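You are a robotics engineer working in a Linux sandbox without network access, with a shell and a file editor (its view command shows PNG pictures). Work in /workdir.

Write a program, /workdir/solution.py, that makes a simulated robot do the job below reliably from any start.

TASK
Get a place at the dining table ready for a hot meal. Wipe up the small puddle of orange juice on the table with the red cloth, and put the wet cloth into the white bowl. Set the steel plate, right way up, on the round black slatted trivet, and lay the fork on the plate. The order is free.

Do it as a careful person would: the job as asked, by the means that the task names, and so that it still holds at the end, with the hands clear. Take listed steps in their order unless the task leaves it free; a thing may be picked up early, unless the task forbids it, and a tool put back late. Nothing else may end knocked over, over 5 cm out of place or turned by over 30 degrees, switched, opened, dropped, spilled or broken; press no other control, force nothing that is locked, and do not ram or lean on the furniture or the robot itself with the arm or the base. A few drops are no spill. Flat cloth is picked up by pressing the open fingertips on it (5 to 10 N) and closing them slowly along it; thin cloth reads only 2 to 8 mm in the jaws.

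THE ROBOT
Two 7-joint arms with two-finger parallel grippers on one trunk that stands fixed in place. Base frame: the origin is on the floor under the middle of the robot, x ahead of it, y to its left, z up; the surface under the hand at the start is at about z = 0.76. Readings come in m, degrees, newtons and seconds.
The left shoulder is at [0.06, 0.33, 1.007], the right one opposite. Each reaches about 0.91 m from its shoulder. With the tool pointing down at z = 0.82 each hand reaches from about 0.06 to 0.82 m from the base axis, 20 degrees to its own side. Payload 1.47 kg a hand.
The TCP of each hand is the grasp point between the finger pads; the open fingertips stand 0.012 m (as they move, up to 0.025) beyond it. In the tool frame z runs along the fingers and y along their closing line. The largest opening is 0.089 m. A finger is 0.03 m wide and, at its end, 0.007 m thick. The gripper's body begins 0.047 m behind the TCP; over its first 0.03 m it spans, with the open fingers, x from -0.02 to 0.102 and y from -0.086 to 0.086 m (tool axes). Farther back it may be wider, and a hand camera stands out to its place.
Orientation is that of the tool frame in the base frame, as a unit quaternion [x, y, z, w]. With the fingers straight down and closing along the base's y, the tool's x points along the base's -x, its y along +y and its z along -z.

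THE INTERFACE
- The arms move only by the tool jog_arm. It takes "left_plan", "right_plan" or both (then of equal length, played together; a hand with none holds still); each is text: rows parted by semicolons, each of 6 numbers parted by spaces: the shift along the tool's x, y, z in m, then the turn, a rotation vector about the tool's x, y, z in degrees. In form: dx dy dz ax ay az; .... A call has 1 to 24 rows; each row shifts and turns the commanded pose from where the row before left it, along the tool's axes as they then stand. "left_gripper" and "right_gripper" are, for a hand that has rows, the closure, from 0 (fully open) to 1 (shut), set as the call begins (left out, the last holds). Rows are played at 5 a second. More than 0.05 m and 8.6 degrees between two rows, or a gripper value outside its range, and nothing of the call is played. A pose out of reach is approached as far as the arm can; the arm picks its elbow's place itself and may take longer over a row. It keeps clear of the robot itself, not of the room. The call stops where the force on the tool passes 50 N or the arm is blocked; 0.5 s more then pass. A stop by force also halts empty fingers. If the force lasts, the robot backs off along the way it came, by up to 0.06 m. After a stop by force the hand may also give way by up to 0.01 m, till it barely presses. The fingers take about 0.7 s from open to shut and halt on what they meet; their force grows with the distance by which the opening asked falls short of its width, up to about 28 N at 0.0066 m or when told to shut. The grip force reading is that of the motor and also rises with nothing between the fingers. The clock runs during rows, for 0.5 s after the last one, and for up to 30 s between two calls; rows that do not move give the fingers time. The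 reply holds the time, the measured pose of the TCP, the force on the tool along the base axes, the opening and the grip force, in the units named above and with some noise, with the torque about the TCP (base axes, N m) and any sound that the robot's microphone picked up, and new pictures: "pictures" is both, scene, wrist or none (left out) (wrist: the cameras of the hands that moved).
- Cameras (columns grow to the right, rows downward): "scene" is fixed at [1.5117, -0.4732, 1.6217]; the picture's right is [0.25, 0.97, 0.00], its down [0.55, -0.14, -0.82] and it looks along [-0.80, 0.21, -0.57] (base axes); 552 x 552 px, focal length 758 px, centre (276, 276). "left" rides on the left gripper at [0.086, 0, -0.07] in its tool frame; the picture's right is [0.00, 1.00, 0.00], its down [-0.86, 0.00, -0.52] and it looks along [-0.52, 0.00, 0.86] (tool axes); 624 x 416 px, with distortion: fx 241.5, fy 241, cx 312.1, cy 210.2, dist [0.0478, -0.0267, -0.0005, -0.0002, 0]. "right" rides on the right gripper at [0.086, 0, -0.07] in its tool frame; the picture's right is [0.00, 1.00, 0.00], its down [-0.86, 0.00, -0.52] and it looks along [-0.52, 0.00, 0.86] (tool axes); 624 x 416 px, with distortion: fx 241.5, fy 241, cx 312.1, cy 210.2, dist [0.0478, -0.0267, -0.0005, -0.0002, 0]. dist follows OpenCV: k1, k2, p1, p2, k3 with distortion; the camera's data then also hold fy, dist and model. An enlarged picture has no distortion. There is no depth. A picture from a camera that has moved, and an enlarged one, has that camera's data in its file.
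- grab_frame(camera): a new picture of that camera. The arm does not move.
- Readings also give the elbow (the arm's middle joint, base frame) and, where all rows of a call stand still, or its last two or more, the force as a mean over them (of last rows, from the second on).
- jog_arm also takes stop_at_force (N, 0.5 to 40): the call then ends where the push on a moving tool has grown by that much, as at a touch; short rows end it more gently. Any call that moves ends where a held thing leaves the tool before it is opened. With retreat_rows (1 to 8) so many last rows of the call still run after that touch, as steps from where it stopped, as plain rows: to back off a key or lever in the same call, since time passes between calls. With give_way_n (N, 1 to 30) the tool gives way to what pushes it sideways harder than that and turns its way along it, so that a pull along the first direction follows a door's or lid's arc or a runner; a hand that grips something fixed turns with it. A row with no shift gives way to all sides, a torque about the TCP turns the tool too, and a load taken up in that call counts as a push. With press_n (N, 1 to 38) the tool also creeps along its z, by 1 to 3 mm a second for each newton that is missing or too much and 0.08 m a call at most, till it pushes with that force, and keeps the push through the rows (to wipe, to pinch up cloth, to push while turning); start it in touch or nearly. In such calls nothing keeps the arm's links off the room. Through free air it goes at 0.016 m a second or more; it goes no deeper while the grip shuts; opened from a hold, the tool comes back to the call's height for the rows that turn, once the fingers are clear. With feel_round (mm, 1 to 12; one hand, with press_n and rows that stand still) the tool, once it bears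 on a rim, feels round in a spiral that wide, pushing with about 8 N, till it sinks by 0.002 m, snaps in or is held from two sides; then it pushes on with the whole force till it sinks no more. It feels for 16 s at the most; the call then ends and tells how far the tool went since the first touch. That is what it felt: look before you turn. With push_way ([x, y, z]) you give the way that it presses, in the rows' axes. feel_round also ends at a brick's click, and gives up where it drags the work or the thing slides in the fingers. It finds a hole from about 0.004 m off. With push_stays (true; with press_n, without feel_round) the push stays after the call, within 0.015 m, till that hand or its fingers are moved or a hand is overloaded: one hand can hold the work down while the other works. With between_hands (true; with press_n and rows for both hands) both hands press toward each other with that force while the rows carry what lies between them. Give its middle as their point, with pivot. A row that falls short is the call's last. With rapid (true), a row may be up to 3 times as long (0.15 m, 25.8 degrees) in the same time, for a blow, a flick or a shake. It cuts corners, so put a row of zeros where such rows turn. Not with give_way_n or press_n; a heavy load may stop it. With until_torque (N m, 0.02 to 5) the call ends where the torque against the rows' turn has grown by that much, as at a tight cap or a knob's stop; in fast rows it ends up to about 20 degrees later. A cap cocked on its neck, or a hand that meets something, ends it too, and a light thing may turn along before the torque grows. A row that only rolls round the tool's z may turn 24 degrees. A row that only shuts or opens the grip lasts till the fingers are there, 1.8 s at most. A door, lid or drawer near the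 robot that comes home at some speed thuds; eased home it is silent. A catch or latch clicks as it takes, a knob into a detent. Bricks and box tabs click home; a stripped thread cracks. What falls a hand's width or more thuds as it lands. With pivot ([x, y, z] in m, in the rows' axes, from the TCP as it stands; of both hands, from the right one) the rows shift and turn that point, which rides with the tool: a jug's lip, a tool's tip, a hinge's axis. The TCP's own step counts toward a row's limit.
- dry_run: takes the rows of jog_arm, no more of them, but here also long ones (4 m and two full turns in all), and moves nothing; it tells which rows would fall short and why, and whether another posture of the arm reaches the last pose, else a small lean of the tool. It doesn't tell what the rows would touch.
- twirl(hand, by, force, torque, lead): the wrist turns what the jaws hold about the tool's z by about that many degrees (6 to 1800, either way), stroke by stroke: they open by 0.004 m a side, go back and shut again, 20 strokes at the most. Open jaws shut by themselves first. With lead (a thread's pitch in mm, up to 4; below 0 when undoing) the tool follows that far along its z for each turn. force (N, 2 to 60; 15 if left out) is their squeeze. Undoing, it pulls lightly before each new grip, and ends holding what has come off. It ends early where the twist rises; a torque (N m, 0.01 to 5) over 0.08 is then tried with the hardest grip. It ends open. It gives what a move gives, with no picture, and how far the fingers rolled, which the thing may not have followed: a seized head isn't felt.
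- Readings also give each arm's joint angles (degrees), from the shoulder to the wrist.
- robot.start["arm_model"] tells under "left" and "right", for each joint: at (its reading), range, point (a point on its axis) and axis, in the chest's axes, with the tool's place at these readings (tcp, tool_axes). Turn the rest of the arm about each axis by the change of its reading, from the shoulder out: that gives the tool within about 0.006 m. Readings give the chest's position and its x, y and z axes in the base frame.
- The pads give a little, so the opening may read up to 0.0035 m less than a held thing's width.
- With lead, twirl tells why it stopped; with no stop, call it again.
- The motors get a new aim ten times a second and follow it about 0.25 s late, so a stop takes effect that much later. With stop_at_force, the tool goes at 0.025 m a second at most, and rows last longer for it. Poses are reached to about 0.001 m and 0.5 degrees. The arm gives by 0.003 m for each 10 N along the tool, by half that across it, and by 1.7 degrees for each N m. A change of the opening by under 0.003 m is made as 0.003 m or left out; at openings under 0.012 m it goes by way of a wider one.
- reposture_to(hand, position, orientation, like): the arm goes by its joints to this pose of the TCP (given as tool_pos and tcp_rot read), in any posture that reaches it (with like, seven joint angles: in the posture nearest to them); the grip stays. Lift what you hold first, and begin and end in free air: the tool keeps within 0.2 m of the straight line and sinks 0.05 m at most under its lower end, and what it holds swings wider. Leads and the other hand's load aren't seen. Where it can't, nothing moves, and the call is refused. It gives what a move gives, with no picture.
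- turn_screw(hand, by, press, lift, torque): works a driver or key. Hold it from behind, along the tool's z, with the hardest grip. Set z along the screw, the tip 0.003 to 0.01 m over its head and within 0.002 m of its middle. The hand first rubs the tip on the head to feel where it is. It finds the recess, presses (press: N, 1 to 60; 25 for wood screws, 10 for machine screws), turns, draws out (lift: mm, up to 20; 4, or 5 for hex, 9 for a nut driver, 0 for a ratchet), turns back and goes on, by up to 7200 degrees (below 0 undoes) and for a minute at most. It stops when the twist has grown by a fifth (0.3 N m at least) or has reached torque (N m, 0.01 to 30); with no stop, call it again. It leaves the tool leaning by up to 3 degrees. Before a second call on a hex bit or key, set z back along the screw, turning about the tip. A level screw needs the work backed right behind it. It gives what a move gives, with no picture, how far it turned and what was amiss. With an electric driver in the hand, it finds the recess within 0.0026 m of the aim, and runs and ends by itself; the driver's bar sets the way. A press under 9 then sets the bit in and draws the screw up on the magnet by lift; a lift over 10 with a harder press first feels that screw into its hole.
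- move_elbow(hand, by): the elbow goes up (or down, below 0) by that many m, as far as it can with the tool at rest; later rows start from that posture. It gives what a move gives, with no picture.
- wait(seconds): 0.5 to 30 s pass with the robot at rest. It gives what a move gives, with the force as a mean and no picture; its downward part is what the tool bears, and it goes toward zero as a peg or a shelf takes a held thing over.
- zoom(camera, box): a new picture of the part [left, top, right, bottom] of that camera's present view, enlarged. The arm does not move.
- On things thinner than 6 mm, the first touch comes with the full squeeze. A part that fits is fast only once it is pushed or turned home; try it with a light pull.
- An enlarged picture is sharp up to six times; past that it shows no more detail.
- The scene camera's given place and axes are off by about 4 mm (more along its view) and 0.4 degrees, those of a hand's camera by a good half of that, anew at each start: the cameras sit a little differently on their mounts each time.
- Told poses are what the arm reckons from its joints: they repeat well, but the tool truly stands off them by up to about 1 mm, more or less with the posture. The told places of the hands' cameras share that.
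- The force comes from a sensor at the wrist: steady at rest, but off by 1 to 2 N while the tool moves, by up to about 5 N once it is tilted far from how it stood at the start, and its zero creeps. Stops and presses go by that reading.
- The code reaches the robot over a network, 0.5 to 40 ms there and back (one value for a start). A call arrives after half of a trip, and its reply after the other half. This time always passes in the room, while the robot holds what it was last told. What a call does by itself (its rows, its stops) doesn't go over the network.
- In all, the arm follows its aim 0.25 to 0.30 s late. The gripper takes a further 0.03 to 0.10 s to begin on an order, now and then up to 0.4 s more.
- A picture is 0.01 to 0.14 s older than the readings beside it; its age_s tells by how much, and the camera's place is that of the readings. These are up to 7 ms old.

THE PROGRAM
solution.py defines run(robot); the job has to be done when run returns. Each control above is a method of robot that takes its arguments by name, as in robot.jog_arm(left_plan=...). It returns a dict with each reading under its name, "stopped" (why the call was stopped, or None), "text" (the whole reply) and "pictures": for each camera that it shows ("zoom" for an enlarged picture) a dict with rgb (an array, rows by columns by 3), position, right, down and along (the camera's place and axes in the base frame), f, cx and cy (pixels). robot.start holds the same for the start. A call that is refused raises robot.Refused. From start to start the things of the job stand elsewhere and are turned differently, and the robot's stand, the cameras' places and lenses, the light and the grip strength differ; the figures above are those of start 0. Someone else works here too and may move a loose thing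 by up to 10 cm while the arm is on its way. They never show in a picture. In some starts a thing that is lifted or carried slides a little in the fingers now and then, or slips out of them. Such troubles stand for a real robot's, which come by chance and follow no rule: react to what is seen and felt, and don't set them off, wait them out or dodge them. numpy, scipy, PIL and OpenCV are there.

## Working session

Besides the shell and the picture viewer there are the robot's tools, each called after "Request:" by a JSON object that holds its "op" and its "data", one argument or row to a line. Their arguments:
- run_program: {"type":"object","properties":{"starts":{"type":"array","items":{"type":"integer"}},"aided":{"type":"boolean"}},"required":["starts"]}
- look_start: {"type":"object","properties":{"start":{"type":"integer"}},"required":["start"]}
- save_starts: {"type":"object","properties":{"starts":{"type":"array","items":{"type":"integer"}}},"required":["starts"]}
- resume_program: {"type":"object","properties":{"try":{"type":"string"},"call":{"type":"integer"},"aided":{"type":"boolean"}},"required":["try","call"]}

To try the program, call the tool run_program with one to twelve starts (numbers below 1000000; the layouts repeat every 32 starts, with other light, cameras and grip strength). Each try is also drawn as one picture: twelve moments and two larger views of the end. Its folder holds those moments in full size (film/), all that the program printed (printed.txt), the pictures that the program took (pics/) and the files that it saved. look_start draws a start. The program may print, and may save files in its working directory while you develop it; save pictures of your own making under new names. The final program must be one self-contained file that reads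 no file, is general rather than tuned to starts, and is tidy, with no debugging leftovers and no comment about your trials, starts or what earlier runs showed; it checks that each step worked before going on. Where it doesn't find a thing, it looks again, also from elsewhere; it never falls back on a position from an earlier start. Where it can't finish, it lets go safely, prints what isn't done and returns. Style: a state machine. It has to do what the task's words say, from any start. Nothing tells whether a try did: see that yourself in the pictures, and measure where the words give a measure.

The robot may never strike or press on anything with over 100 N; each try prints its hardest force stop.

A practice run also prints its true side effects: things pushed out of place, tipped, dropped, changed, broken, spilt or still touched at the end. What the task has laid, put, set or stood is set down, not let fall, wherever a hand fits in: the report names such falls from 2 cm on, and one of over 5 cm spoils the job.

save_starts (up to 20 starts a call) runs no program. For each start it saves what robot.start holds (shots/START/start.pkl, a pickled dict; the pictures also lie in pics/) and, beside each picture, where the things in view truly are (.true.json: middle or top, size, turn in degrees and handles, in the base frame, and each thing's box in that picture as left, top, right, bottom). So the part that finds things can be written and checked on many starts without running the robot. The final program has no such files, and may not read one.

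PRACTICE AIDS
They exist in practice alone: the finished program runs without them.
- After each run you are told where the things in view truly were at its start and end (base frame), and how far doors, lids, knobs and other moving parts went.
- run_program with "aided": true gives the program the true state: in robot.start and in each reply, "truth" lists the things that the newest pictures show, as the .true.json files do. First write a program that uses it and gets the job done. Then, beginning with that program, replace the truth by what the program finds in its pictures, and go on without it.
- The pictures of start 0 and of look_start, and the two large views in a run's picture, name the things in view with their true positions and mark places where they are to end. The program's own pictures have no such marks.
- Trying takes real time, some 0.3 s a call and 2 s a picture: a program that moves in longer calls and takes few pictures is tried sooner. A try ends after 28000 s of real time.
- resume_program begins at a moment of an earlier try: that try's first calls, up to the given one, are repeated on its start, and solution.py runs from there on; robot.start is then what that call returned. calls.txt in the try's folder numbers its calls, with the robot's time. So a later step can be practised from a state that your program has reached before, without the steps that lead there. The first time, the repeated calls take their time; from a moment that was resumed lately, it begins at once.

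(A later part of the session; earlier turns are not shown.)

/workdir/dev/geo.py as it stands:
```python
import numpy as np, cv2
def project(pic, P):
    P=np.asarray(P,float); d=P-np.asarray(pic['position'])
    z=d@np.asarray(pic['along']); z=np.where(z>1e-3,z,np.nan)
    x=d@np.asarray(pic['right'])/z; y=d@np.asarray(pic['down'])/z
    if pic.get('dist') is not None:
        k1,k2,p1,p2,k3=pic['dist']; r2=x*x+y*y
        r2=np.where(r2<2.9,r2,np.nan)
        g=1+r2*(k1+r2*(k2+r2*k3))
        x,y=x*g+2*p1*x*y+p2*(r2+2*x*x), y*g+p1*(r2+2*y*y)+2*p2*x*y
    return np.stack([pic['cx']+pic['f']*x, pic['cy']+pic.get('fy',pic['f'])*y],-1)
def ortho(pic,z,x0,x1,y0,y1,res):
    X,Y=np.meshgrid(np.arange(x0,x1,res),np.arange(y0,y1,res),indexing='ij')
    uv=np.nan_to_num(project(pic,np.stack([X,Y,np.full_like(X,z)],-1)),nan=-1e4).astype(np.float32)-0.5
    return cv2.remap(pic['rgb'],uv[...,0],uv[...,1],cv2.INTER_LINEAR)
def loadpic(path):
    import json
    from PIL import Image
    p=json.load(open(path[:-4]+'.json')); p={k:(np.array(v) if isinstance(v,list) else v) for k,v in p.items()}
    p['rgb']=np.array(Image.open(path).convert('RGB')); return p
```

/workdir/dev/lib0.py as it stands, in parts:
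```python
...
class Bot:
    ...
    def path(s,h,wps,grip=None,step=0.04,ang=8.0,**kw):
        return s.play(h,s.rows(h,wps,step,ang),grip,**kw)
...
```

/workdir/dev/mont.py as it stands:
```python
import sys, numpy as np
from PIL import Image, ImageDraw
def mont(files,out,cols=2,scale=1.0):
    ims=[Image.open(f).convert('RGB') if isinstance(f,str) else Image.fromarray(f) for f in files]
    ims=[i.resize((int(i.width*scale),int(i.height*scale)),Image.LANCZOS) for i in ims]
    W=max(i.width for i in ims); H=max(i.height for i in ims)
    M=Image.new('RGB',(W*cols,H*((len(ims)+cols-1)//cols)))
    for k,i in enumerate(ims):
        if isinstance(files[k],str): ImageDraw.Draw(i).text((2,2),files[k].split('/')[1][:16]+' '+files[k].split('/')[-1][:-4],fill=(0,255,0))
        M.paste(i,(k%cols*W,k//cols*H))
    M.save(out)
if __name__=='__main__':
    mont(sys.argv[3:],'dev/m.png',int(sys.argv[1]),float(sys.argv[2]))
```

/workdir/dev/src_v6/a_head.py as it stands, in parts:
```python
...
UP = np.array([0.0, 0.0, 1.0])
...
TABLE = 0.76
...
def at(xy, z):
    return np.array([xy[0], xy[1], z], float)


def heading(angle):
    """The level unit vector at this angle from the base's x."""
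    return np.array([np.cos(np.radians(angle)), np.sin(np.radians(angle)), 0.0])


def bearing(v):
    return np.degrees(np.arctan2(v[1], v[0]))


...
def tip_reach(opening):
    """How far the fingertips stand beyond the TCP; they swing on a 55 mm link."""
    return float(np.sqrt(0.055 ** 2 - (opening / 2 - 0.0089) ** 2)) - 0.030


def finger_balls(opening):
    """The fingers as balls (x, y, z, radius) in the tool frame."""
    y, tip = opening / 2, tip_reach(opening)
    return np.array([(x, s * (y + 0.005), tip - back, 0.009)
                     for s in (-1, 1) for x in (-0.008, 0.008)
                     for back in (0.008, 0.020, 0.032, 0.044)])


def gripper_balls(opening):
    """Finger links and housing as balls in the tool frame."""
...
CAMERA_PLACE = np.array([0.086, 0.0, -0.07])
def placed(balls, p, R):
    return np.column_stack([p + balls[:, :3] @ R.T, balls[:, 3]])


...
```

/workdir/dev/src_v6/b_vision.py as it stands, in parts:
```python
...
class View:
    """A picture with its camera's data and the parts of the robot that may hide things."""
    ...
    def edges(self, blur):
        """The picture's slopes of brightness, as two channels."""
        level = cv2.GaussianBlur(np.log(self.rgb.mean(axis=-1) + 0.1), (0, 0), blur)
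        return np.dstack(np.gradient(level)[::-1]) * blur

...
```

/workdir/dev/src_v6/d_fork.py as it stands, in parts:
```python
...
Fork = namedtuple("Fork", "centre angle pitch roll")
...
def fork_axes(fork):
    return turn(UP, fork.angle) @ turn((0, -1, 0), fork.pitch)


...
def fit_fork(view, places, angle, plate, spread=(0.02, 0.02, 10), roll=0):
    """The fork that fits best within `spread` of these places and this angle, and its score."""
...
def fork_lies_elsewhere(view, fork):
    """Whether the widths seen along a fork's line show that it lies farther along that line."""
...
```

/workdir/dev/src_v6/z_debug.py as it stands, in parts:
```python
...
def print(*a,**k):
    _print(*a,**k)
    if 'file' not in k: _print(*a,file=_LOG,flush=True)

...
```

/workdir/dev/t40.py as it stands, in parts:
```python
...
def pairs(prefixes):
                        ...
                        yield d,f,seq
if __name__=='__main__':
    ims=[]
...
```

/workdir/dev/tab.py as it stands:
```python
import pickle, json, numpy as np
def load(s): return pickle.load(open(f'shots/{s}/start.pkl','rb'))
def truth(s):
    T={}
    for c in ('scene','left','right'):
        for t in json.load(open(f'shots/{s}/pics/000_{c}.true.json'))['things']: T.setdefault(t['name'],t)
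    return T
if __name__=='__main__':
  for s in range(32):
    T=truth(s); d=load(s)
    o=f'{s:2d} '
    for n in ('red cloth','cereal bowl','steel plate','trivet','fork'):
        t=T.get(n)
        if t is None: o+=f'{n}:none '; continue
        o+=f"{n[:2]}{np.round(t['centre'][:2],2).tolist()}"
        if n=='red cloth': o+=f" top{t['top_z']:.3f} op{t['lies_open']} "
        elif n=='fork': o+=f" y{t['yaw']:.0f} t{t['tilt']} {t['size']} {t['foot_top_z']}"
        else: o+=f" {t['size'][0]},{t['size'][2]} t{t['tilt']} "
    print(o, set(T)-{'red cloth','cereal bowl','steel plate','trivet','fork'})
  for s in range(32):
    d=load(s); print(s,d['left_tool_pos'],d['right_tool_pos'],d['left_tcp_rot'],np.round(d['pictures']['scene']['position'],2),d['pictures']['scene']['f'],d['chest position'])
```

View /workdir/dev/m.png

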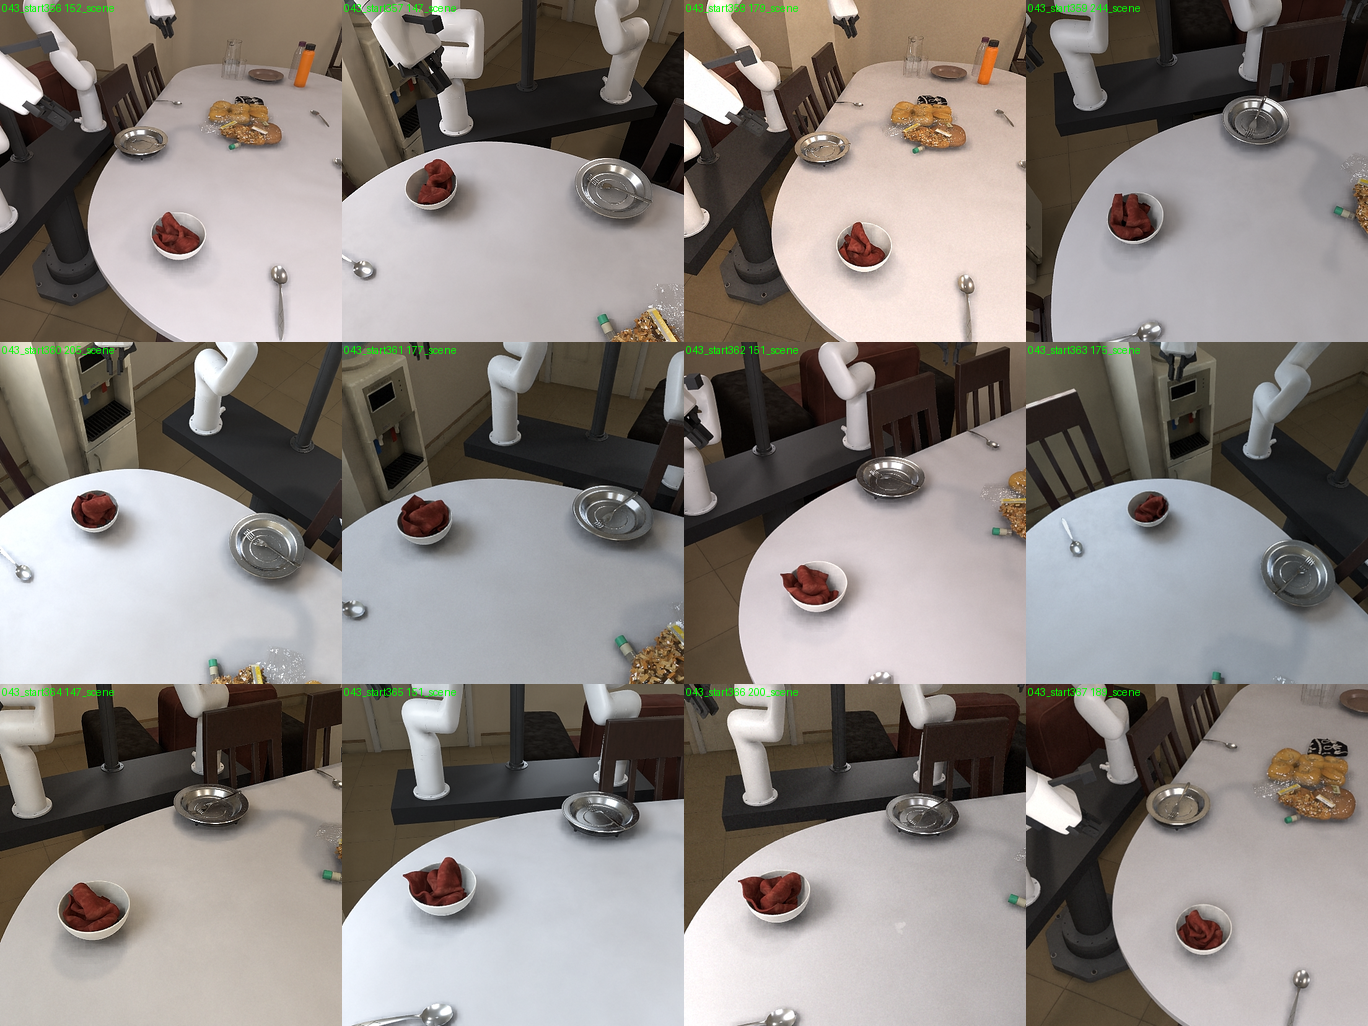

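View /workdir/dev/m2.png

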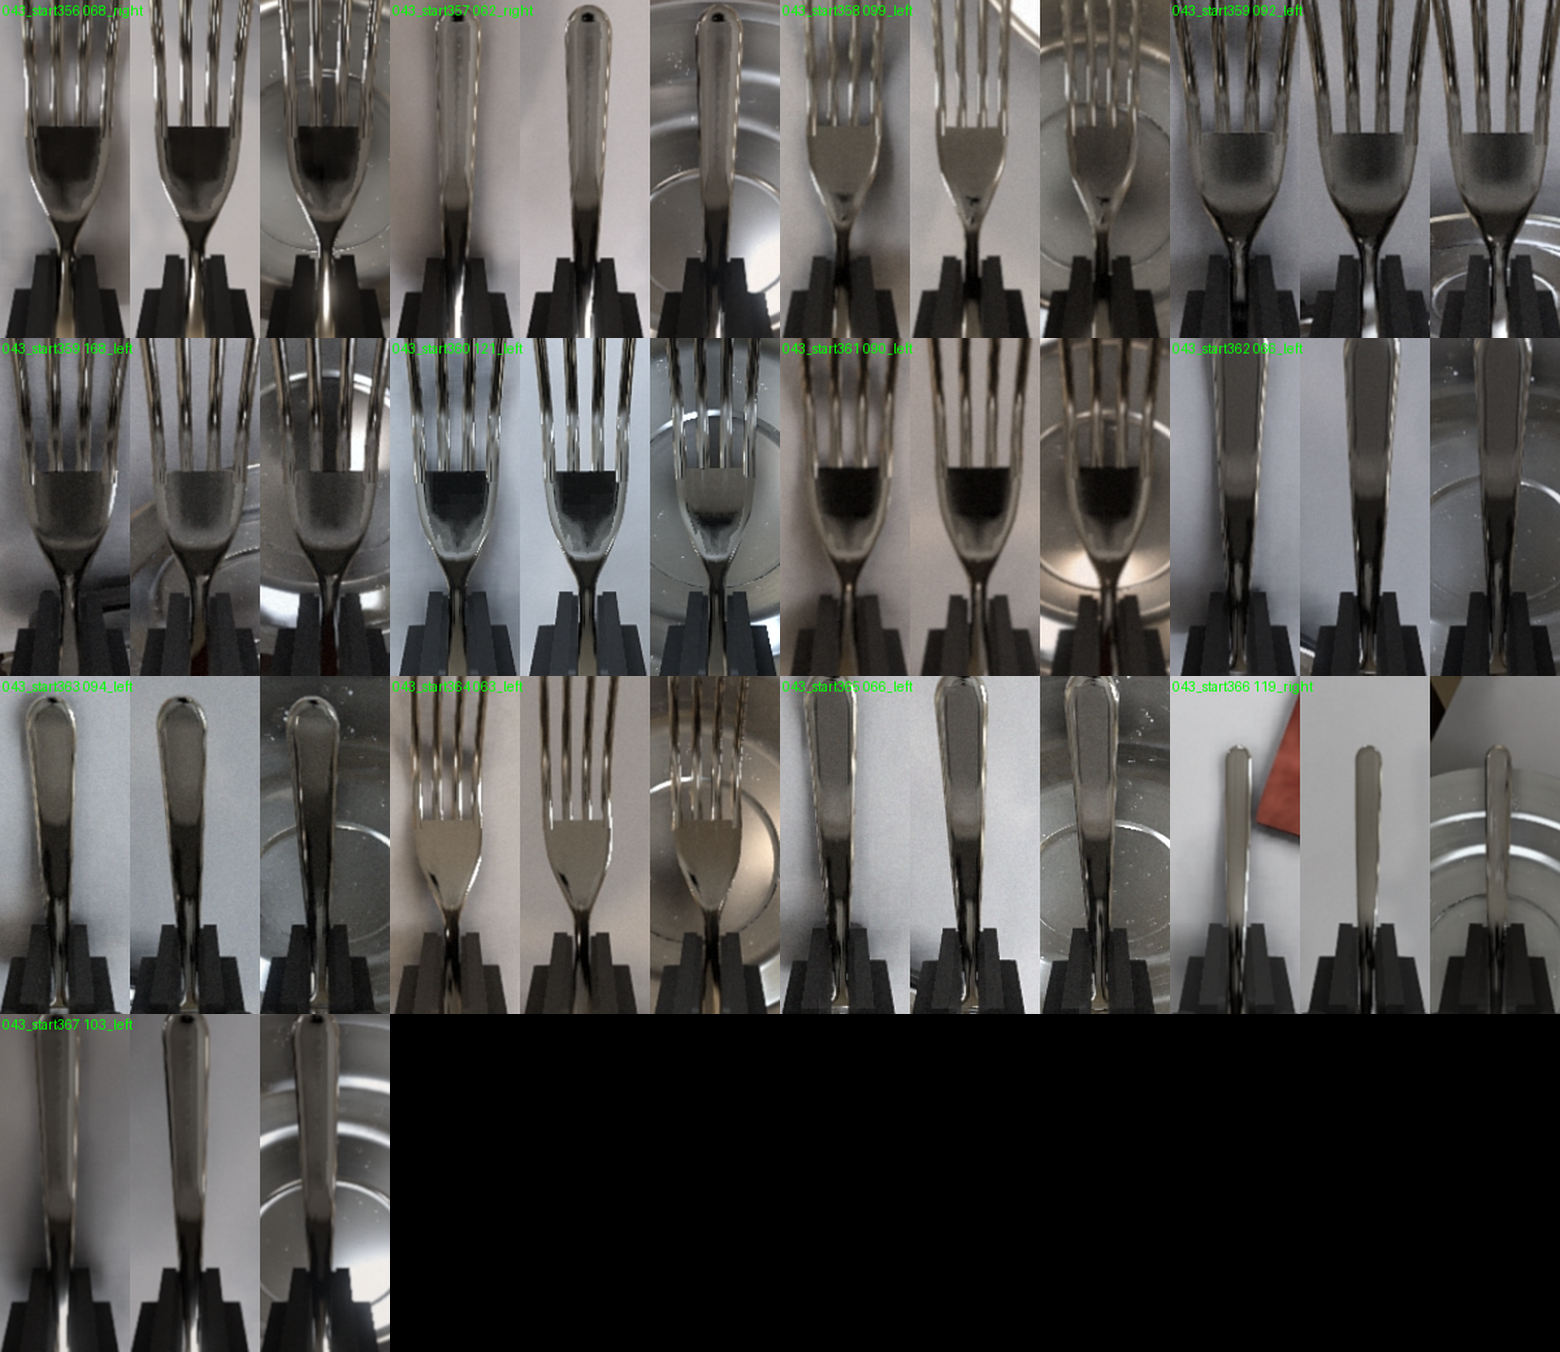

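```bash
cd /workdir && cat > dev/t41.py <<'EOF'
from t40 import *
def alike(a,b,box=(262,30,362,225),blur=1.5):
    x0,y0,x1,y1=box
    e=[v.edges(blur)[y0:y1,x0:x1,0] for v in (a,b)]
    e=[x/np.sqrt(x*x+0.05**2) for x in e]
    best=-1
    return float((e[0]*e[1]).sum()/np.sqrt((e[0]**2).sum()*(e[1]**2).sum()))
if __name__=='__main__':
  for d,f,seq in pairs(sys.argv[1:]):
    V=lambda f:View(loadpic(f),'right',np.zeros((0,4)))
    a=V(f); vs=[V(g) for g in seq]
    print(d[5:],os.path.basename(f)[:-4].ljust(10),' '.join(f'{alike(a,v):5.2f}' for v in vs),' | step ',' '.join(f'{alike(u,v):5.2f}' for u,v in zip(vs,vs[1:])))
EOF
python3 dev/t41.py 03[4-9] 040 041 042 043
```

```text
040_start196 107_right   0.63  0.60  0.61  0.56  0.37  | step   0.94  0.95  0.72  0.47
040_start320 066_right   0.77  0.54  0.49  0.49  0.48  0.50  | step   0.71  0.38  0.28  0.42  0.53
040_start326 065_left    0.68  0.68  0.69  0.64  0.41  | step   0.97  0.93  0.72  0.48
040_start339 088_left    0.56  0.46  0.44  0.51  0.56  | step   0.89  0.76  0.11  0.49
042_start344 067_right   0.40  0.48  0.58  0.54  0.49  | step   0.73  0.42  0.62  0.76
042_start345 066_left    0.73  0.73  0.74  0.72  0.48  0.49  | step   0.98  0.97  0.82  0.55  0.73
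042_start346 066_right   0.48  0.47  0.39  0.40  0.41  0.39  0.37  | step   0.85  0.40  0.55  0.83  0.82  0.80
042_start347 063_left    0.50  0.48  0.50  0.47  0.47  0.26  | step   0.99  0.96  0.78  0.29  0.39
042_start348 068_right   0.59  0.49  0.43  0.39  0.33  | step   0.73  0.62  0.63  0.78
042_start349 097_left    0.84  0.78  0.63  0.42  0.51  | step   0.95  0.68  0.46  0.68
042_start350 088_right   0.62  0.61  0.59  0.67  0.68  | step   0.73  0.49  0.68  0.84
042_start351 069_right   0.59  0.54  0.33  0.12  0.19  | step   0.90  0.31  0.03  0.08
042_start352 066_right   0.14  0.07 -0.00  0.13  0.12  0.05  0.01  0.09  | step   0.81  0.50  0.23  0.75  0.14  0.59  0.64
042_start353 063_left    0.73  0.66  0.61  0.43  0.22  | step   0.93  0.82  0.62  0.42
042_start354 065_left    0.70  0.68  0.57  0.49  0.48  | step   0.97  0.62  0.53  0.65
042_start355 066_left    0.29  0.27  0.22  0.02  0.10  0.18  | step   0.98  0.54  0.31  0.65  0.77
043_start356 068_right   0.60  0.46  0.40  0.40  0.41  | step   0.38  0.43  0.66  0.75
043_start357 062_right   0.43  0.39  0.51  0.45  0.52  0.62  | step   0.82  0.30  0.38  0.59  0.68
043_start358 099_left    0.16  0.25  0.26  0.36  0.35  | step   0.34  0.44  0.55  0.61
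043_start359 092_left    0.76  0.75  0.70  | step   0.95  0.93
043_start359 168_left    0.49  0.23  0.05  0.24  | step   0.46  0.48  0.69
043_start360 121_left    0.79  0.55  0.46  0.27  0.38  0.38  | step   0.70  0.63  0.43  0.66  0.79
043_start361 090_left    0.74  0.73  0.73  0.69  0.61  0.55  | step   0.98  0.97  0.84  0.75  0.67
043_start362 066_left    0.60  0.58  0.57  0.57  0.54  | step   0.97  0.91  0.76  0.48
043_start363 094_left    0.64  0.51  0.52  0.50  0.42  | step   0.81  0.91  0.78  0.54
043_start364 063_left    0.62  0.56  0.52  0.36  0.32  | step   0.92  0.85  0.41  0.38
043_start365 066_left    0.69  0.66  0.63  0.59  0.54  | step   0.96  0.90  0.72  0.42
043_start366 119_right   0.28  0.23  0.18  0.09  0.15  | step   0.93  0.56 -0.02 -0.05
043_start367 103_left    0.46  0.43  0.53  0.39  0.46  0.50  | step   0.82  0.47  0.48  0.58  0.57
```

```bash
cd /workdir && grep -n "FORK_SPOTS =\|FORK_OPENING\b.*=" src/*.py; grep -n "^def \|^[A-Z_]* *=" src/a_head.py; sed -n '/^def finger_balls/,/^def gripper_balls/p;/^def tip_reach/,/^$/p' src/a_head.py; sed -n '/def view(self/,/def look_closely/p' src/e_robot.py; cat dev/t29.py | head -50; cat runs/033_start333/printed.txt; ls runs/033_start333/pics | grep png | sort -n | tr '\n' ' ' | cut -c 380-900
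```

```text
src/g_plan.py:8:FORK_OPENING, CLOTH_OPENING = 0.035, 0.07
src/g_plan.py:9:FORK_SPOTS = {-0.008: 0.0, -0.04: 1.5, -0.075: 4.0}     # on the handle, from the middle: their cost
18:UP = np.array([0.0, 0.0, 1.0])
19:SIDES = ("right", "left")
20:TABLE = 0.76
21:WORK_AREA = ((0.15, -0.80), (1.15, 0.50))
22:FULL_OPENING = 0.0887
23:EMPTY_GRIP = 0.0015
24:TRAVEL_HEIGHT = TABLE + 0.30                # above the chair backs
26:SHOULDER_LIMITS = {"right": (85, 175), "left": (54, 38)}
27:ARM_MARGIN = 0.06                           # the robot lets its arms come no nearer each other
31:PLATE = Round("plate", 0.115, 0.026, 0.02)
32:TRIVET = Round("trivet", 0.090, 0.017, 0.075)
33:BOWL = Round("bowl", 0.074, 0.067, 0.02)
34:PLATE_FOOT = 0.072
35:FORK_HALF = 0.0975
44:def unit(v):
49:def at(xy, z):
53:def heading(angle):
58:def bearing(v):
62:def gap(a, b):
67:def turn(axis, angle):
71:def turned(pose, pivot, rotation):
76:def moved(pose, by):
80:def tool_axes(along, camera_side):
87:def pose_gap(a, b):
92:def between(start, end, step, turn_step):
104:def tip_reach(opening):
109:def finger_balls(opening):
117:def gripper_balls(opening):
127:CAMERA_BALLS = np.array([(0.090, 0, -0.076, 0.028), (0.06, 0, -0.11, 0.02)])
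128:CAMERA_PLACE = np.array([0.086, 0.0, -0.07])
131:def placed(balls, p, R):
def tip_reach(opening):
    """How far the fingertips stand beyond the TCP; they swing on a 55 mm link."""
    return float(np.sqrt(0.055 ** 2 - (opening / 2 - 0.0089) ** 2)) - 0.030

def finger_balls(opening):
    """The fingers as balls (x, y, z, radius) in the tool frame."""
    y, tip = opening / 2, tip_reach(opening)
    return np.array([(x, s * (y + 0.005), tip - back, 0.009)
                     for s in (-1, 1) for x in (-0.008, 0.008)
                     for back in (0.008, 0.020, 0.032, 0.044)])


def gripper_balls(opening):
    def view(self, picture, camera):
        balls = [hand.model.balls(hand.joints, hand.opening, with_camera=side != camera)
                 for side, hand in self.hands.items()]
        return View(picture, camera, np.vstack(balls))

    def look(self, camera):
        return self.view(self.call("grab_frame", camera=camera)["pictures"][camera], camera)

    def look_all(self):
        return [self.look(camera) for camera in (*SIDES, "scene")]

    def look_closely(self, point, distance):
from common import *
import pickle
def seats():
    for f in sorted(glob.glob('runs/039*/seat.pkl')):
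        for i,e in enumerate(pickle.load(open(f,'rb'))):
            if not e['truth']: continue
            t=e['truth'][0]; fork=Fork(*e['belief']); d=np.array(t['centre'])-fork.centre
            e['true']=d@heading(fork.angle); e['side_off']=d@heading(fork.angle+90); e['dyaw']=(t['yaw']-fork.angle+180)%360-180; e['tz']=t['centre'][2]; e['tilt']=t['tilt']
            yield f'{f[14:17]}/{i}',e,View(e['pic'],e['side'],e['balls']),fork
def draw(v,outs,name):
    im=u8(v.rgb).copy()
    for o,col in outs:
        s=v.sees(o)
        for q,k in zip(v.project(o),s): cv2.circle(im,tuple(int(x) for x in q),1,col if k else (0,0,255),-1)
    im=im[:,230:394].copy(); cv2.putText(im,name,(2,410),0,0.4,(0,255,0),1); return im
if __name__=='__main__':
    ims=[]
    for name,e,v,fork in seats():
        if name[:3] in('333',) or name[:3]=='220' and len(ims)<30:
            ims.append(draw(v,[(fork_outlines(np.array([[*fork.centre[:2],fork.angle]]),None,0)[0],(255,0,0))],f"{name} {e['true']*1000:.0f} {e['hold'][1:]}"))
    mont(ims[:30],'dev/m.png',10,1.0)
   0.0 s  survey
   7.4 s  take_plate
  28.1 s  set_plate
  40.6 s  survey
  48.8 s  take_fork
  71.7 s  lay_fork
  81.7 s  survey
  87.3 s  take_plate
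 108.6 s  set_plate
 117.4 s  survey
 125.4 s  take_cloth
 146.2 s  wipe
 163.9 s  stow_cloth
 173.7 s  survey
 183.6 s  finish
The place is ready.
59_left.png 069_right.png 070_left.png 071_scene.png 073_right.png 074_left.png 075_scene.png 084_right.png 085_left.png 086_scene.png 087_zoom.png 088_zoom.png 089_zoom.png 090_zoom.png 094_right.png 095_left.png 096_scene.png 104_right.png 105_left.png 106_scene.png 108_right.png 109_left.png 110_scene.png 120_right.png 121_left.png 122_scene.png 123_zoom.png 124_zoom.png 125_zoom.png 126_zoom.png 129_right.png 134_right.png 135_left.png 136_scene.png 151_right.png 152_left.png 153_scene.png 154_zoom.png 155_zoom.
```

```bash
cd /workdir && cat > dev/t42.py <<'EOF'
from t40 import *
import pickle
CA=np.array([[0,1,0],[-0.856,0,-0.517],[-0.517,0,0.856]])
def tool(pic):
    A=np.array([pic['right'],pic['down'],pic['along']]); R=A.T@CA
    u,_,vt=np.linalg.svd(R); R=u@vt
    return np.array(pic['position'])-R@CAMERA_PLACE,R
def hv(f):
    pic=loadpic(f); p,R=tool(pic)
    return View(pic,'right',np.vstack([placed(finger_balls(0.005),p,R),placed(gripper_balls(0.005),p,R)])),(p,R)
def data(prefixes):
    for d,f,seq in pairs(prefixes):
        v,(p,R)=hv(f); tip=p+tip_reach(0.005)*R[:,2]
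        a=bearing(np.cross(R[:,1],UP))
        fk,sc=max((fit_fork(v,[at(tip,TABLE)+0.008*heading(w)],w,None,(0.008,0.008,5)) for w in (a,a+180)),key=lambda x:x[1])
        yield d[5:],f,seq,fk,sc
if __name__=='__main__':
    D=list(data(sys.argv[1:])); pickle.dump([(a,b,c,tuple(d),e) for a,b,c,d,e in D],open('dev/held.pkl','wb'))
    for n,f,seq,fk,sc in D:
        v,(p,R)=hv(f); tip=p+tip_reach(0.005)*R[:,2]
        print(n,round(sc,2),(tip-fk.centre)@fork_axes(fk), round(R[:,0]@heading(fk.angle),2))
EOF
python3 dev/t42.py 040 041 042 043
```

```text
040_start196 0.33 [-0.01  -0.001  0.003] -1.0
040_start320 0.2 [-0.022 -0.002  0.001] -1.0
040_start326 0.34 [-0.001 -0.     0.003] -1.0
040_start339 0.34 [-0.008  0.005  0.007] -0.91
042_start344 0.34 [-0.002 -0.002  0.001] 1.0
042_start345 0.39 [-0.018  0.001  0.002] 1.0
042_start346 0.41 [-0.012 -0.     0.001] 1.0
042_start347 0.37 [-0.007  0.003  0.006] 0.98
042_start348 0.38 [-0.009  0.002  0.001] 1.0
042_start349 0.36 [-0.004  0.002  0.003] 1.0
042_start350 0.32 [-0.007  0.004  0.001] 1.0
042_start351 0.33 [-0.007  0.007  0.009] -0.83
042_start352 0.35 [-0.008 -0.003  0.001] -1.0
042_start353 0.39 [-0.005  0.001  0.004] -1.0
042_start354 0.4 [-0.01 -0.    0.01] 0.91
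042_start355 0.36 [-0.014 -0.006  0.001] 1.0
043_start356 0.38 [-0.011  0.001  0.002] 1.0
043_start357 0.26 [-0.004 -0.003  0.   ] 1.0
043_start358 0.41 [-0.008 -0.001  0.004] 0.98
043_start359 0.35 [-0.006 -0.009  0.004] 0.97
043_start359 0.4 [-0.004 -0.01   0.038] -0.82
043_start360 0.36 [-0.011  0.001  0.002] 1.0
043_start361 0.35 [-0.01   0.002  0.002] 1.0
043_start362 0.37 [-0.    -0.003  0.005] -0.98
043_start363 0.33 [-0.009  0.002  0.005] -0.98
043_start364 0.37 [-0.008  0.     0.007] 0.98
043_start365 0.36 [-0.004  0.001  0.004] -0.98
043_start366 0.35 [-0.007  0.002  0.009] -0.83
043_start367 0.29 [-0.005  0.012  0.002] 1.0
```

```bash
cd /workdir && cat > dev/t43.py <<'EOF'
from t42 import *
import common
L=[]
common.debug=lambda *a:L.append(a)
def belief(f):
    v,(p,R)=hv(f); tip=p+tip_reach(0.005)*R[:,2]; a=bearing(np.cross(R[:,1],UP)); best=None
    for w in (a,a+180):
        for spot in (-0.008,):
            fk=Fork(at(tip,TABLE)-spot*heading(w),w,0,0); fork_lies_elsewhere(v,fk)
            if best is None or L[-1][1]<best[0]: best=(L[-1][1],L[-1][2],fk)
    return (p,R),best
def carried(fk,g,pose):
    S=pose[1]@g[1].T; ax=S@fork_axes(fk)
    return Fork(pose[0]+S@(fk.centre-g[0]),bearing(ax[:,0]),np.degrees(np.arcsin(ax[2,0])),0)
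if __name__=='__main__':
  for d,f,seq in pairs(sys.argv[1:]):
    g,(n,a,fk)=belief(f); r=[]
    for s in seq:
        v,pose=hv(s); x=fork_lies_elsewhere(v,carried(fk,g,pose)); r.append(f'{L[-1][1]:4.0f}/{L[-1][1]-L[-1][2]:3.0f}{"*" if x else " "}')
    print(d[5:],f'{g[1][:,0]@heading(fk.angle):5.2f} {n:4.0f}/{n-a:3.0f} |',' '.join(r))
EOF
python3 dev/t43.py 040 041 042 043
```

```text
040_start196 -1.00  266/ -0 |   77/  0    82/ -0    76/  0   172/ -0   170/  0 
040_start320 -1.00  163/106 |  171/131*  293/ 97*  246/ 27*  314/ 88*  214/101*  207/118*
040_start326 -1.00  183/ -0 |   58/ -0    60/ -0    70/  0   158/ -0   183/ -0 
040_start339 -0.91  177/ -0 |   72/ -0    64/ -0    77/  0   148/ -0   157/ -0 
042_start344  1.00  162/  0 |  117/ -0   139/ -0   302/ -0   226/  0   128/ -0 
042_start345  1.00  215/  0 |   88/ -0    89/ -0   138/  0   159/ -0   222/  0   129/  0 
042_start346  1.00  165/ -0 |  124/ -0   162/  0   349/ 35*  243/  0   257/ -0   196/  0   150/ -0 
042_start347  0.98  262/  0 |  106/ -0   106/ -0   123/ -0   222/ -0   202/ -0   261/ -0 
042_start348  1.00  152/  0 |  124/  0   157/  0   205/  0   246/  0   176/ -0 
042_start349  1.00  160/  0 |  125/  0   131/ -0   315/ -0   252/  0   154/  0 
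042_start350  1.00  115/  0 |  138/ -0   241/ -0   260/  0   196/  0   128/ -0 
042_start351 -0.83  267/ -0 |   67/ -0    71/  0   229/ -0   241/ -0   379/  0 
042_start352 -1.00  196/ -0 |  237/ 77*  323/ 49*  341/  6   339/ 36*  369/ 15*  243/  9   307/ -0   224/  3 
042_start353 -1.00  173/ -0 |   60/ -0    48/ -0    60/ -0   157/ -0   169/ -0 
042_start354  0.91  342/  5 |  271/ -0   271/  0   311/ -0   261/  0   256/ -0 
042_start355  1.00  140/  0 |  113/  0   117/  0   343/  1   229/  1   254/ -0   184/  0 
043_start356  1.00  195/  0 |  121/ -0   199/ -0   239/ -0   193/  0   139/ -0 
043_start357 -1.00  201/  0 |   71/  0   190/  0   398/ 36*  321/ 77*  211/  0    91/  0 
043_start358  0.98  275/ -0 |  109/ -0   198/ -0   349/ -0   326/ -0   202/ -0 
043_start359  0.98  207/  0 |  160/ -0   155/ -0   151/  0 
043_start359  0.82  713/ 52 |  710/  1   765/  3   684/  0   713/ 17*
043_start360  1.00  114/ -0 |   95/  0   107/ -0   332/  0   250/  5   214/ -0   170/  0 
043_start361  1.00  182/  0 |  117/ -0   121/ -0   127/ -0   171/  0   237/  0   176/ -0 
043_start362 -0.98  244/ -0 |   60/ -0    62/ -0    94/ -0   126/ -0   140/ -0 
043_start363 -0.98  227/ -0 |   53/ -0    61/ -0   103/ -0   154/ -0   131/ -0 
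043_start364  0.98  218/  0 |  106/ -0   107/ -0   177/ -0   242/ -0   241/ -0 
043_start365 -0.98  164/ -0 |   51/ -0    46/ -0   105/ -0   162/ -0   164/  1 
043_start366 -0.83  302/  0 |   66/ -0    65/ -0   285/ -0   210/ -0   316/ -0 
043_start367 -1.00  183/  0 |   77/  0   247/ -0   307/ 39*  243/ -0   258/ -0   157/ -0 
```

```bash
cd /workdir && cp -r src dev/src_v7 && cat dev/fault.py && cat dev/build.sh && sed -n '/def survey/,/def inspect_fork/p' src/f_scene.py
```

```text
# usage: fault.py start:name ...
import sys,os; sys.path.insert(0,'dev'); from tab import truth
os.system('sh dev/build.sh')
F=[(truth(int(a.split(':')[0])%32)['steel plate']['centre'],a.split(':')[1]) for a in sys.argv[1:]]
open('solution.py','a').write(f'\nFAULTS={[(list(map(float,c)),n) for c,n in F]}\n'+open('dev/faults.py').read())
cd /workdir; cat src/*.py > solution.py
    def survey(self):
        """Find everything anew, looking from more places while something is missing."""
        self.rig.park()
        views = self.rig.look_all()
        self.check_spill(views)
        self.fork = None
        self.take_in(views, views)
        if self.fork is None and self.fork_hint is not None:
            self.inspect_fork()
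        for spot in SEARCH_SPOTS:
            things = self.plate, self.trivet, self.bowl, self.fork, self.cloth, self.spill
            if all(thing is not None for thing in things):
                break
            view = self.rig.look_closely(at(spot, TABLE), 0.35)
            if view is not None:
                views.append(view)
                self.take_in(views, [view])
        self.map_table(views)
        self.check_bowl()

    def take_in(self, views, fresh):
        """Update the places from the views; only the fresh ones can be enlarged."""
        self.find_plate(views)
        self.find_bowl(views)
        grid = Grid(*WORK_AREA, 0.003)
        cloths = filter(None, (find_cloth(view, grid) for view in views))
        self.cloth = max(cloths, key=lambda c: c[1] ** 2 * c[0].area, default=[None])[0]
        if self.spill is None:
            self.spill = self.puddle = find_puddle(views)
        if self.fork is None:
            self.spot_fork(fresh)

    def find_plate(self, views, near=None):
        """Find the plate and the trivet, which may lie partly or wholly under it."""
        found = [find_round(views, PLATE, lift, near=near) for lift in (0, TRIVET.height)]
        rough, score = max(found, key=lambda each: each[1])
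        if score < 0.3:
            self.plate = None
            return
        debug("rough plate", rough, score)
        if not self.find_trivet(views, rough) and near is None and self.trivet is not None:
            self.trivet = self.trivet if gap(self.trivet, rough) < 0.2 else None
        rough, self.plate_slope = settle_plate(views, rough, self.trivet)
        self.plate = fit_rim(views, rough, circle(PLATE.radius, self.plate_slope))

    def find_trivet(self, views, plate, near=None):
        views = [view.past(plate, PLATE.radius + 0.01) for view in views]
        rough, score = find_round(views, TRIVET, near=near)
        debug('rough trivet', rough, score)
        if score < 0.33:
            return False
        self.trivet = fit_rim(views, rough, circle(TRIVET.radius))
        return True

    def find_bowl(self, views, near=None):
        rounds = (self.plate, PLATE.radius), (self.trivet, TRIVET.radius)
        others = [(centre, radius) for centre, radius in rounds if centre is not None]
        rough, score = find_round(views, BOWL, others=others, near=near)
        debug("rough bowl", rough, score)
        self.bowl = fit_rim(views, rough, circle(BOWL.radius)) if score > 0.25 else None

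    def spot_fork(self, views):
        """Enlarge the fork's last place, then whatever looks like cutlery, till tines show."""
        def places():
            if self.fork_hint is not None:
                yield from ((view, self.fork_hint, 0.1) for view in views)
            for view in views:
                yield from ((view, stick, 0.025) for stick in find_sticks(view))

        self.fork = None
        for view, place, reach in places():
            if view.sees(place + circle(0.08)).mean() > 0.7:
                close = self.rig.zoom(view, place, 0.11 + reach)
                self.fork = find_fork(close, place, reach, self.plate)
                if self.fork is not None:
                    self.fork_hint = self.fork.centre
                    return

    def inspect_fork(self):
```

```bash
cd /workdir && cat dev/faults.py; P=runs/042_start346/pics; python3 dev/mont.py 4 0.62 $P/072_scene.png $P/076_scene.png $P/080_scene.png $P/084_scene.png $P/089_scene.png $P/108_scene.png $P/106_right.png $P/107_left.png $P/112_zoom.png $P/116_right.png $P/123_left.png $P/131_right.png
```

```text
class Faulty(Job):
    done=False
    def survey(self):
        r=super().survey()
        t=self.rig.robot.grab_frame(camera='scene')['truth']; t=t['things'] if isinstance(t,dict) else t
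        debug('TRUTH',[(x['name'],x['centre'],x.get('yaw'),x.get('tilt')) for x in t if x['name'] in('steel plate','trivet','fork','cereal bowl')]); return r
    def once(self,*names):
        if not self.done and FAULT in names:
            self.done=True; print('   FAULT',FAULT); return True
    def drop(self,w=0.03):
        self.hand.grip(w)
        if isinstance(self.hold,ForkHold): self.scene.fork_hint=at(self.hand.pose[0],TABLE)
        self.hold=None; raise StepFailed('dropped on purpose')
    def take_fork(self):
        global AWKWARD
        if self.once('push'):
            s=self.scene; s.inspect_fork(); f=s.fork
            if f is None: self.done=False; raise StepFailed('gone')
            hand,(over,press,drawn)=plan_drag(s); self.hand=hand
            hand.travel(*over,opening=0.0); hand.go(moved(press,0.03*UP)); hand.feel(moved(press,-0.005*UP),force=3)
            p,R=hand.pose; way=unit(press[0]-drawn[0])
            for d in np.arange(0.08,-0.01,-0.01):
                if hand.follow([(p+d*way,R)],hand.joints): break
            debug('push',hand.side,d)
            hand.go(*[(p,R)]*8,(p+d*way,R),step=0.008,press_n=6,push_way=(R.T@-UP).tolist()); hand.shift(0.05*UP,step=0.01)
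            s.fork_hint=f.centre+d*way; self.force=True
            return self.survey
        if getattr(self,'force',False) or self.once('drag'):
            self.force=False; self.scene.inspect_fork()
            if self.scene.fork is not None:
                self.tries["the fork is not on the plate"]=99; return self.drag_fork
            self.force=True
        if FAULT in('off7','off3','off-3') and not self.done:
            global fit_fork
            real=fit_fork; d={'off7':-0.07,'off3':-0.035,'off-3':0.022}[FAULT]
            def fake(view,places,angle,plate,spread=(0.02,0.02,10),roll=0):
                f,sc=real(view,places,angle,plate,spread,roll)
                return f,sc
            global fork_grasp
            rg=fork_grasp; calls=[]
            import inspect
            def shifted(fork,hold):
                g=rg(fork,hold); fr=inspect.stack()[1]
                if fr.function=='take_fork' and 'seen' in fr.frame.f_locals:
                    self.done=True; print('   FAULT',FAULT)
                    fr.frame.f_locals['seen'].centre[:]+=d*heading(fork.angle); return rg(fork,hold)
                return g
            fork_grasp=shifted
            try: return super().take_fork()
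            finally: fork_grasp=rg
        return super().take_fork()
    def lay_fork(self):
        s,h,(fork,grasp)=self.scene,self.hand,self.hold
        if self.once('side'):
            low=carrying(grasp,fork,fork._replace(centre=fork_lift(s,fork)[1].centre+0.02*UP))
            c=fork_lift(s,fork)[1].centre+0.028*UP
            for sg in (1,-1):
                P=turned(low,c,turn(heading(fork.angle),sg*50))
                if h.follow([low,P],h.joints): break
            h.go(low,P); self.drop()
        if self.once('high'):
            p,R=h.pose; c=fork_lift(s,fork)[-1].centre
            h.go(turned((p+0.03*UP,R),c,turn(heading(fork.angle),35))); self.drop()
        if self.once('rim','rim2','rim3'):
            d={'rim':0.075,'rim2':0.11,'rim3':0.055}[FAULT]
            c=s.plate+d*unit(at(fork.centre-s.plate,0))+0.02*UP
            h.go(carrying(grasp,fork,fork._replace(centre=c))); self.drop()
        if self.once('droop','droop2','rear'):
            self.hold=ForkHold(fork._replace(pitch=fork.pitch+{'droop':32,'droop2':42,'rear':-28}[FAULT]),grasp)
            top=fork_lift(s,fork)[-1]
            P=carrying(grasp,self.hold.fork,top); h.go(P,step=0.01)
        r=super().lay_fork()
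        return r
    def set_plate(self):
        s,h=self.scene,self.hand
        if self.once('p_half','p_off','p_near','p_3','p_8'):
            d={'p_half':0.12,'p_off':0.05,'p_near':0.17,'p_3':0.02,'p_8':0.08}[FAULT]
            c=at(s.trivet+d*unit(at(s.plate-s.trivet,0)),plate_carry_height(s))
            h.go(rim_pose(c,self.hold,CARRY_SLOPE,RIM_GRIP),step=0.02); h.grip(0.06); self.drop(0.06)
        return super().set_plate()
    def wipe(self):
        s,h=self.scene,self.hand
        if self.once('c_puddle'):
            h.go((at(s.puddle.centre,h.pose[0][2]),h.leaning(s.puddle.centre,22))); self.drop(0.05)
        if self.once('c_here'): self.drop(0.05)
        return super().wipe()
    def stow_cloth(self):
        s,h=self.scene,self.hand
        if self.once('c_rim','c_rim2','c_in'):
            d={'c_rim':0.075,'c_rim2':0.11,'c_in':0.03}[FAULT]
            h.go(moved(plan_stow(s,h,self.hold.hang)[0],d*unit(at(at(s.puddle.centre,0)-at(s.bowl,0),0)))); self.drop(0.05)
        return super().stow_cloth()

def run(robot):
    global FAULT
    t=robot.start['truth']; t=t['things'] if isinstance(t,dict) else t
    p=[x['centre'] for x in t if x['name']=='steel plate'][0]
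    FAULT=min(FAULTS,key=lambda f:gap(f[0],p))[1]
    job=Faulty(robot)
    if FAULT in('push','drag','none'):
        for i in (0,2,3): job.tries[job.goals()[i].complaint]=99
    if FAULT=='forkfirst': job.tries["the plate is not on the trivet"]=4
    if FAULT=='nomargin':
        for h in job.rig.hands.values(): h.parked_balls[:,3]-=ARM_MARGIN
    job.run()
```

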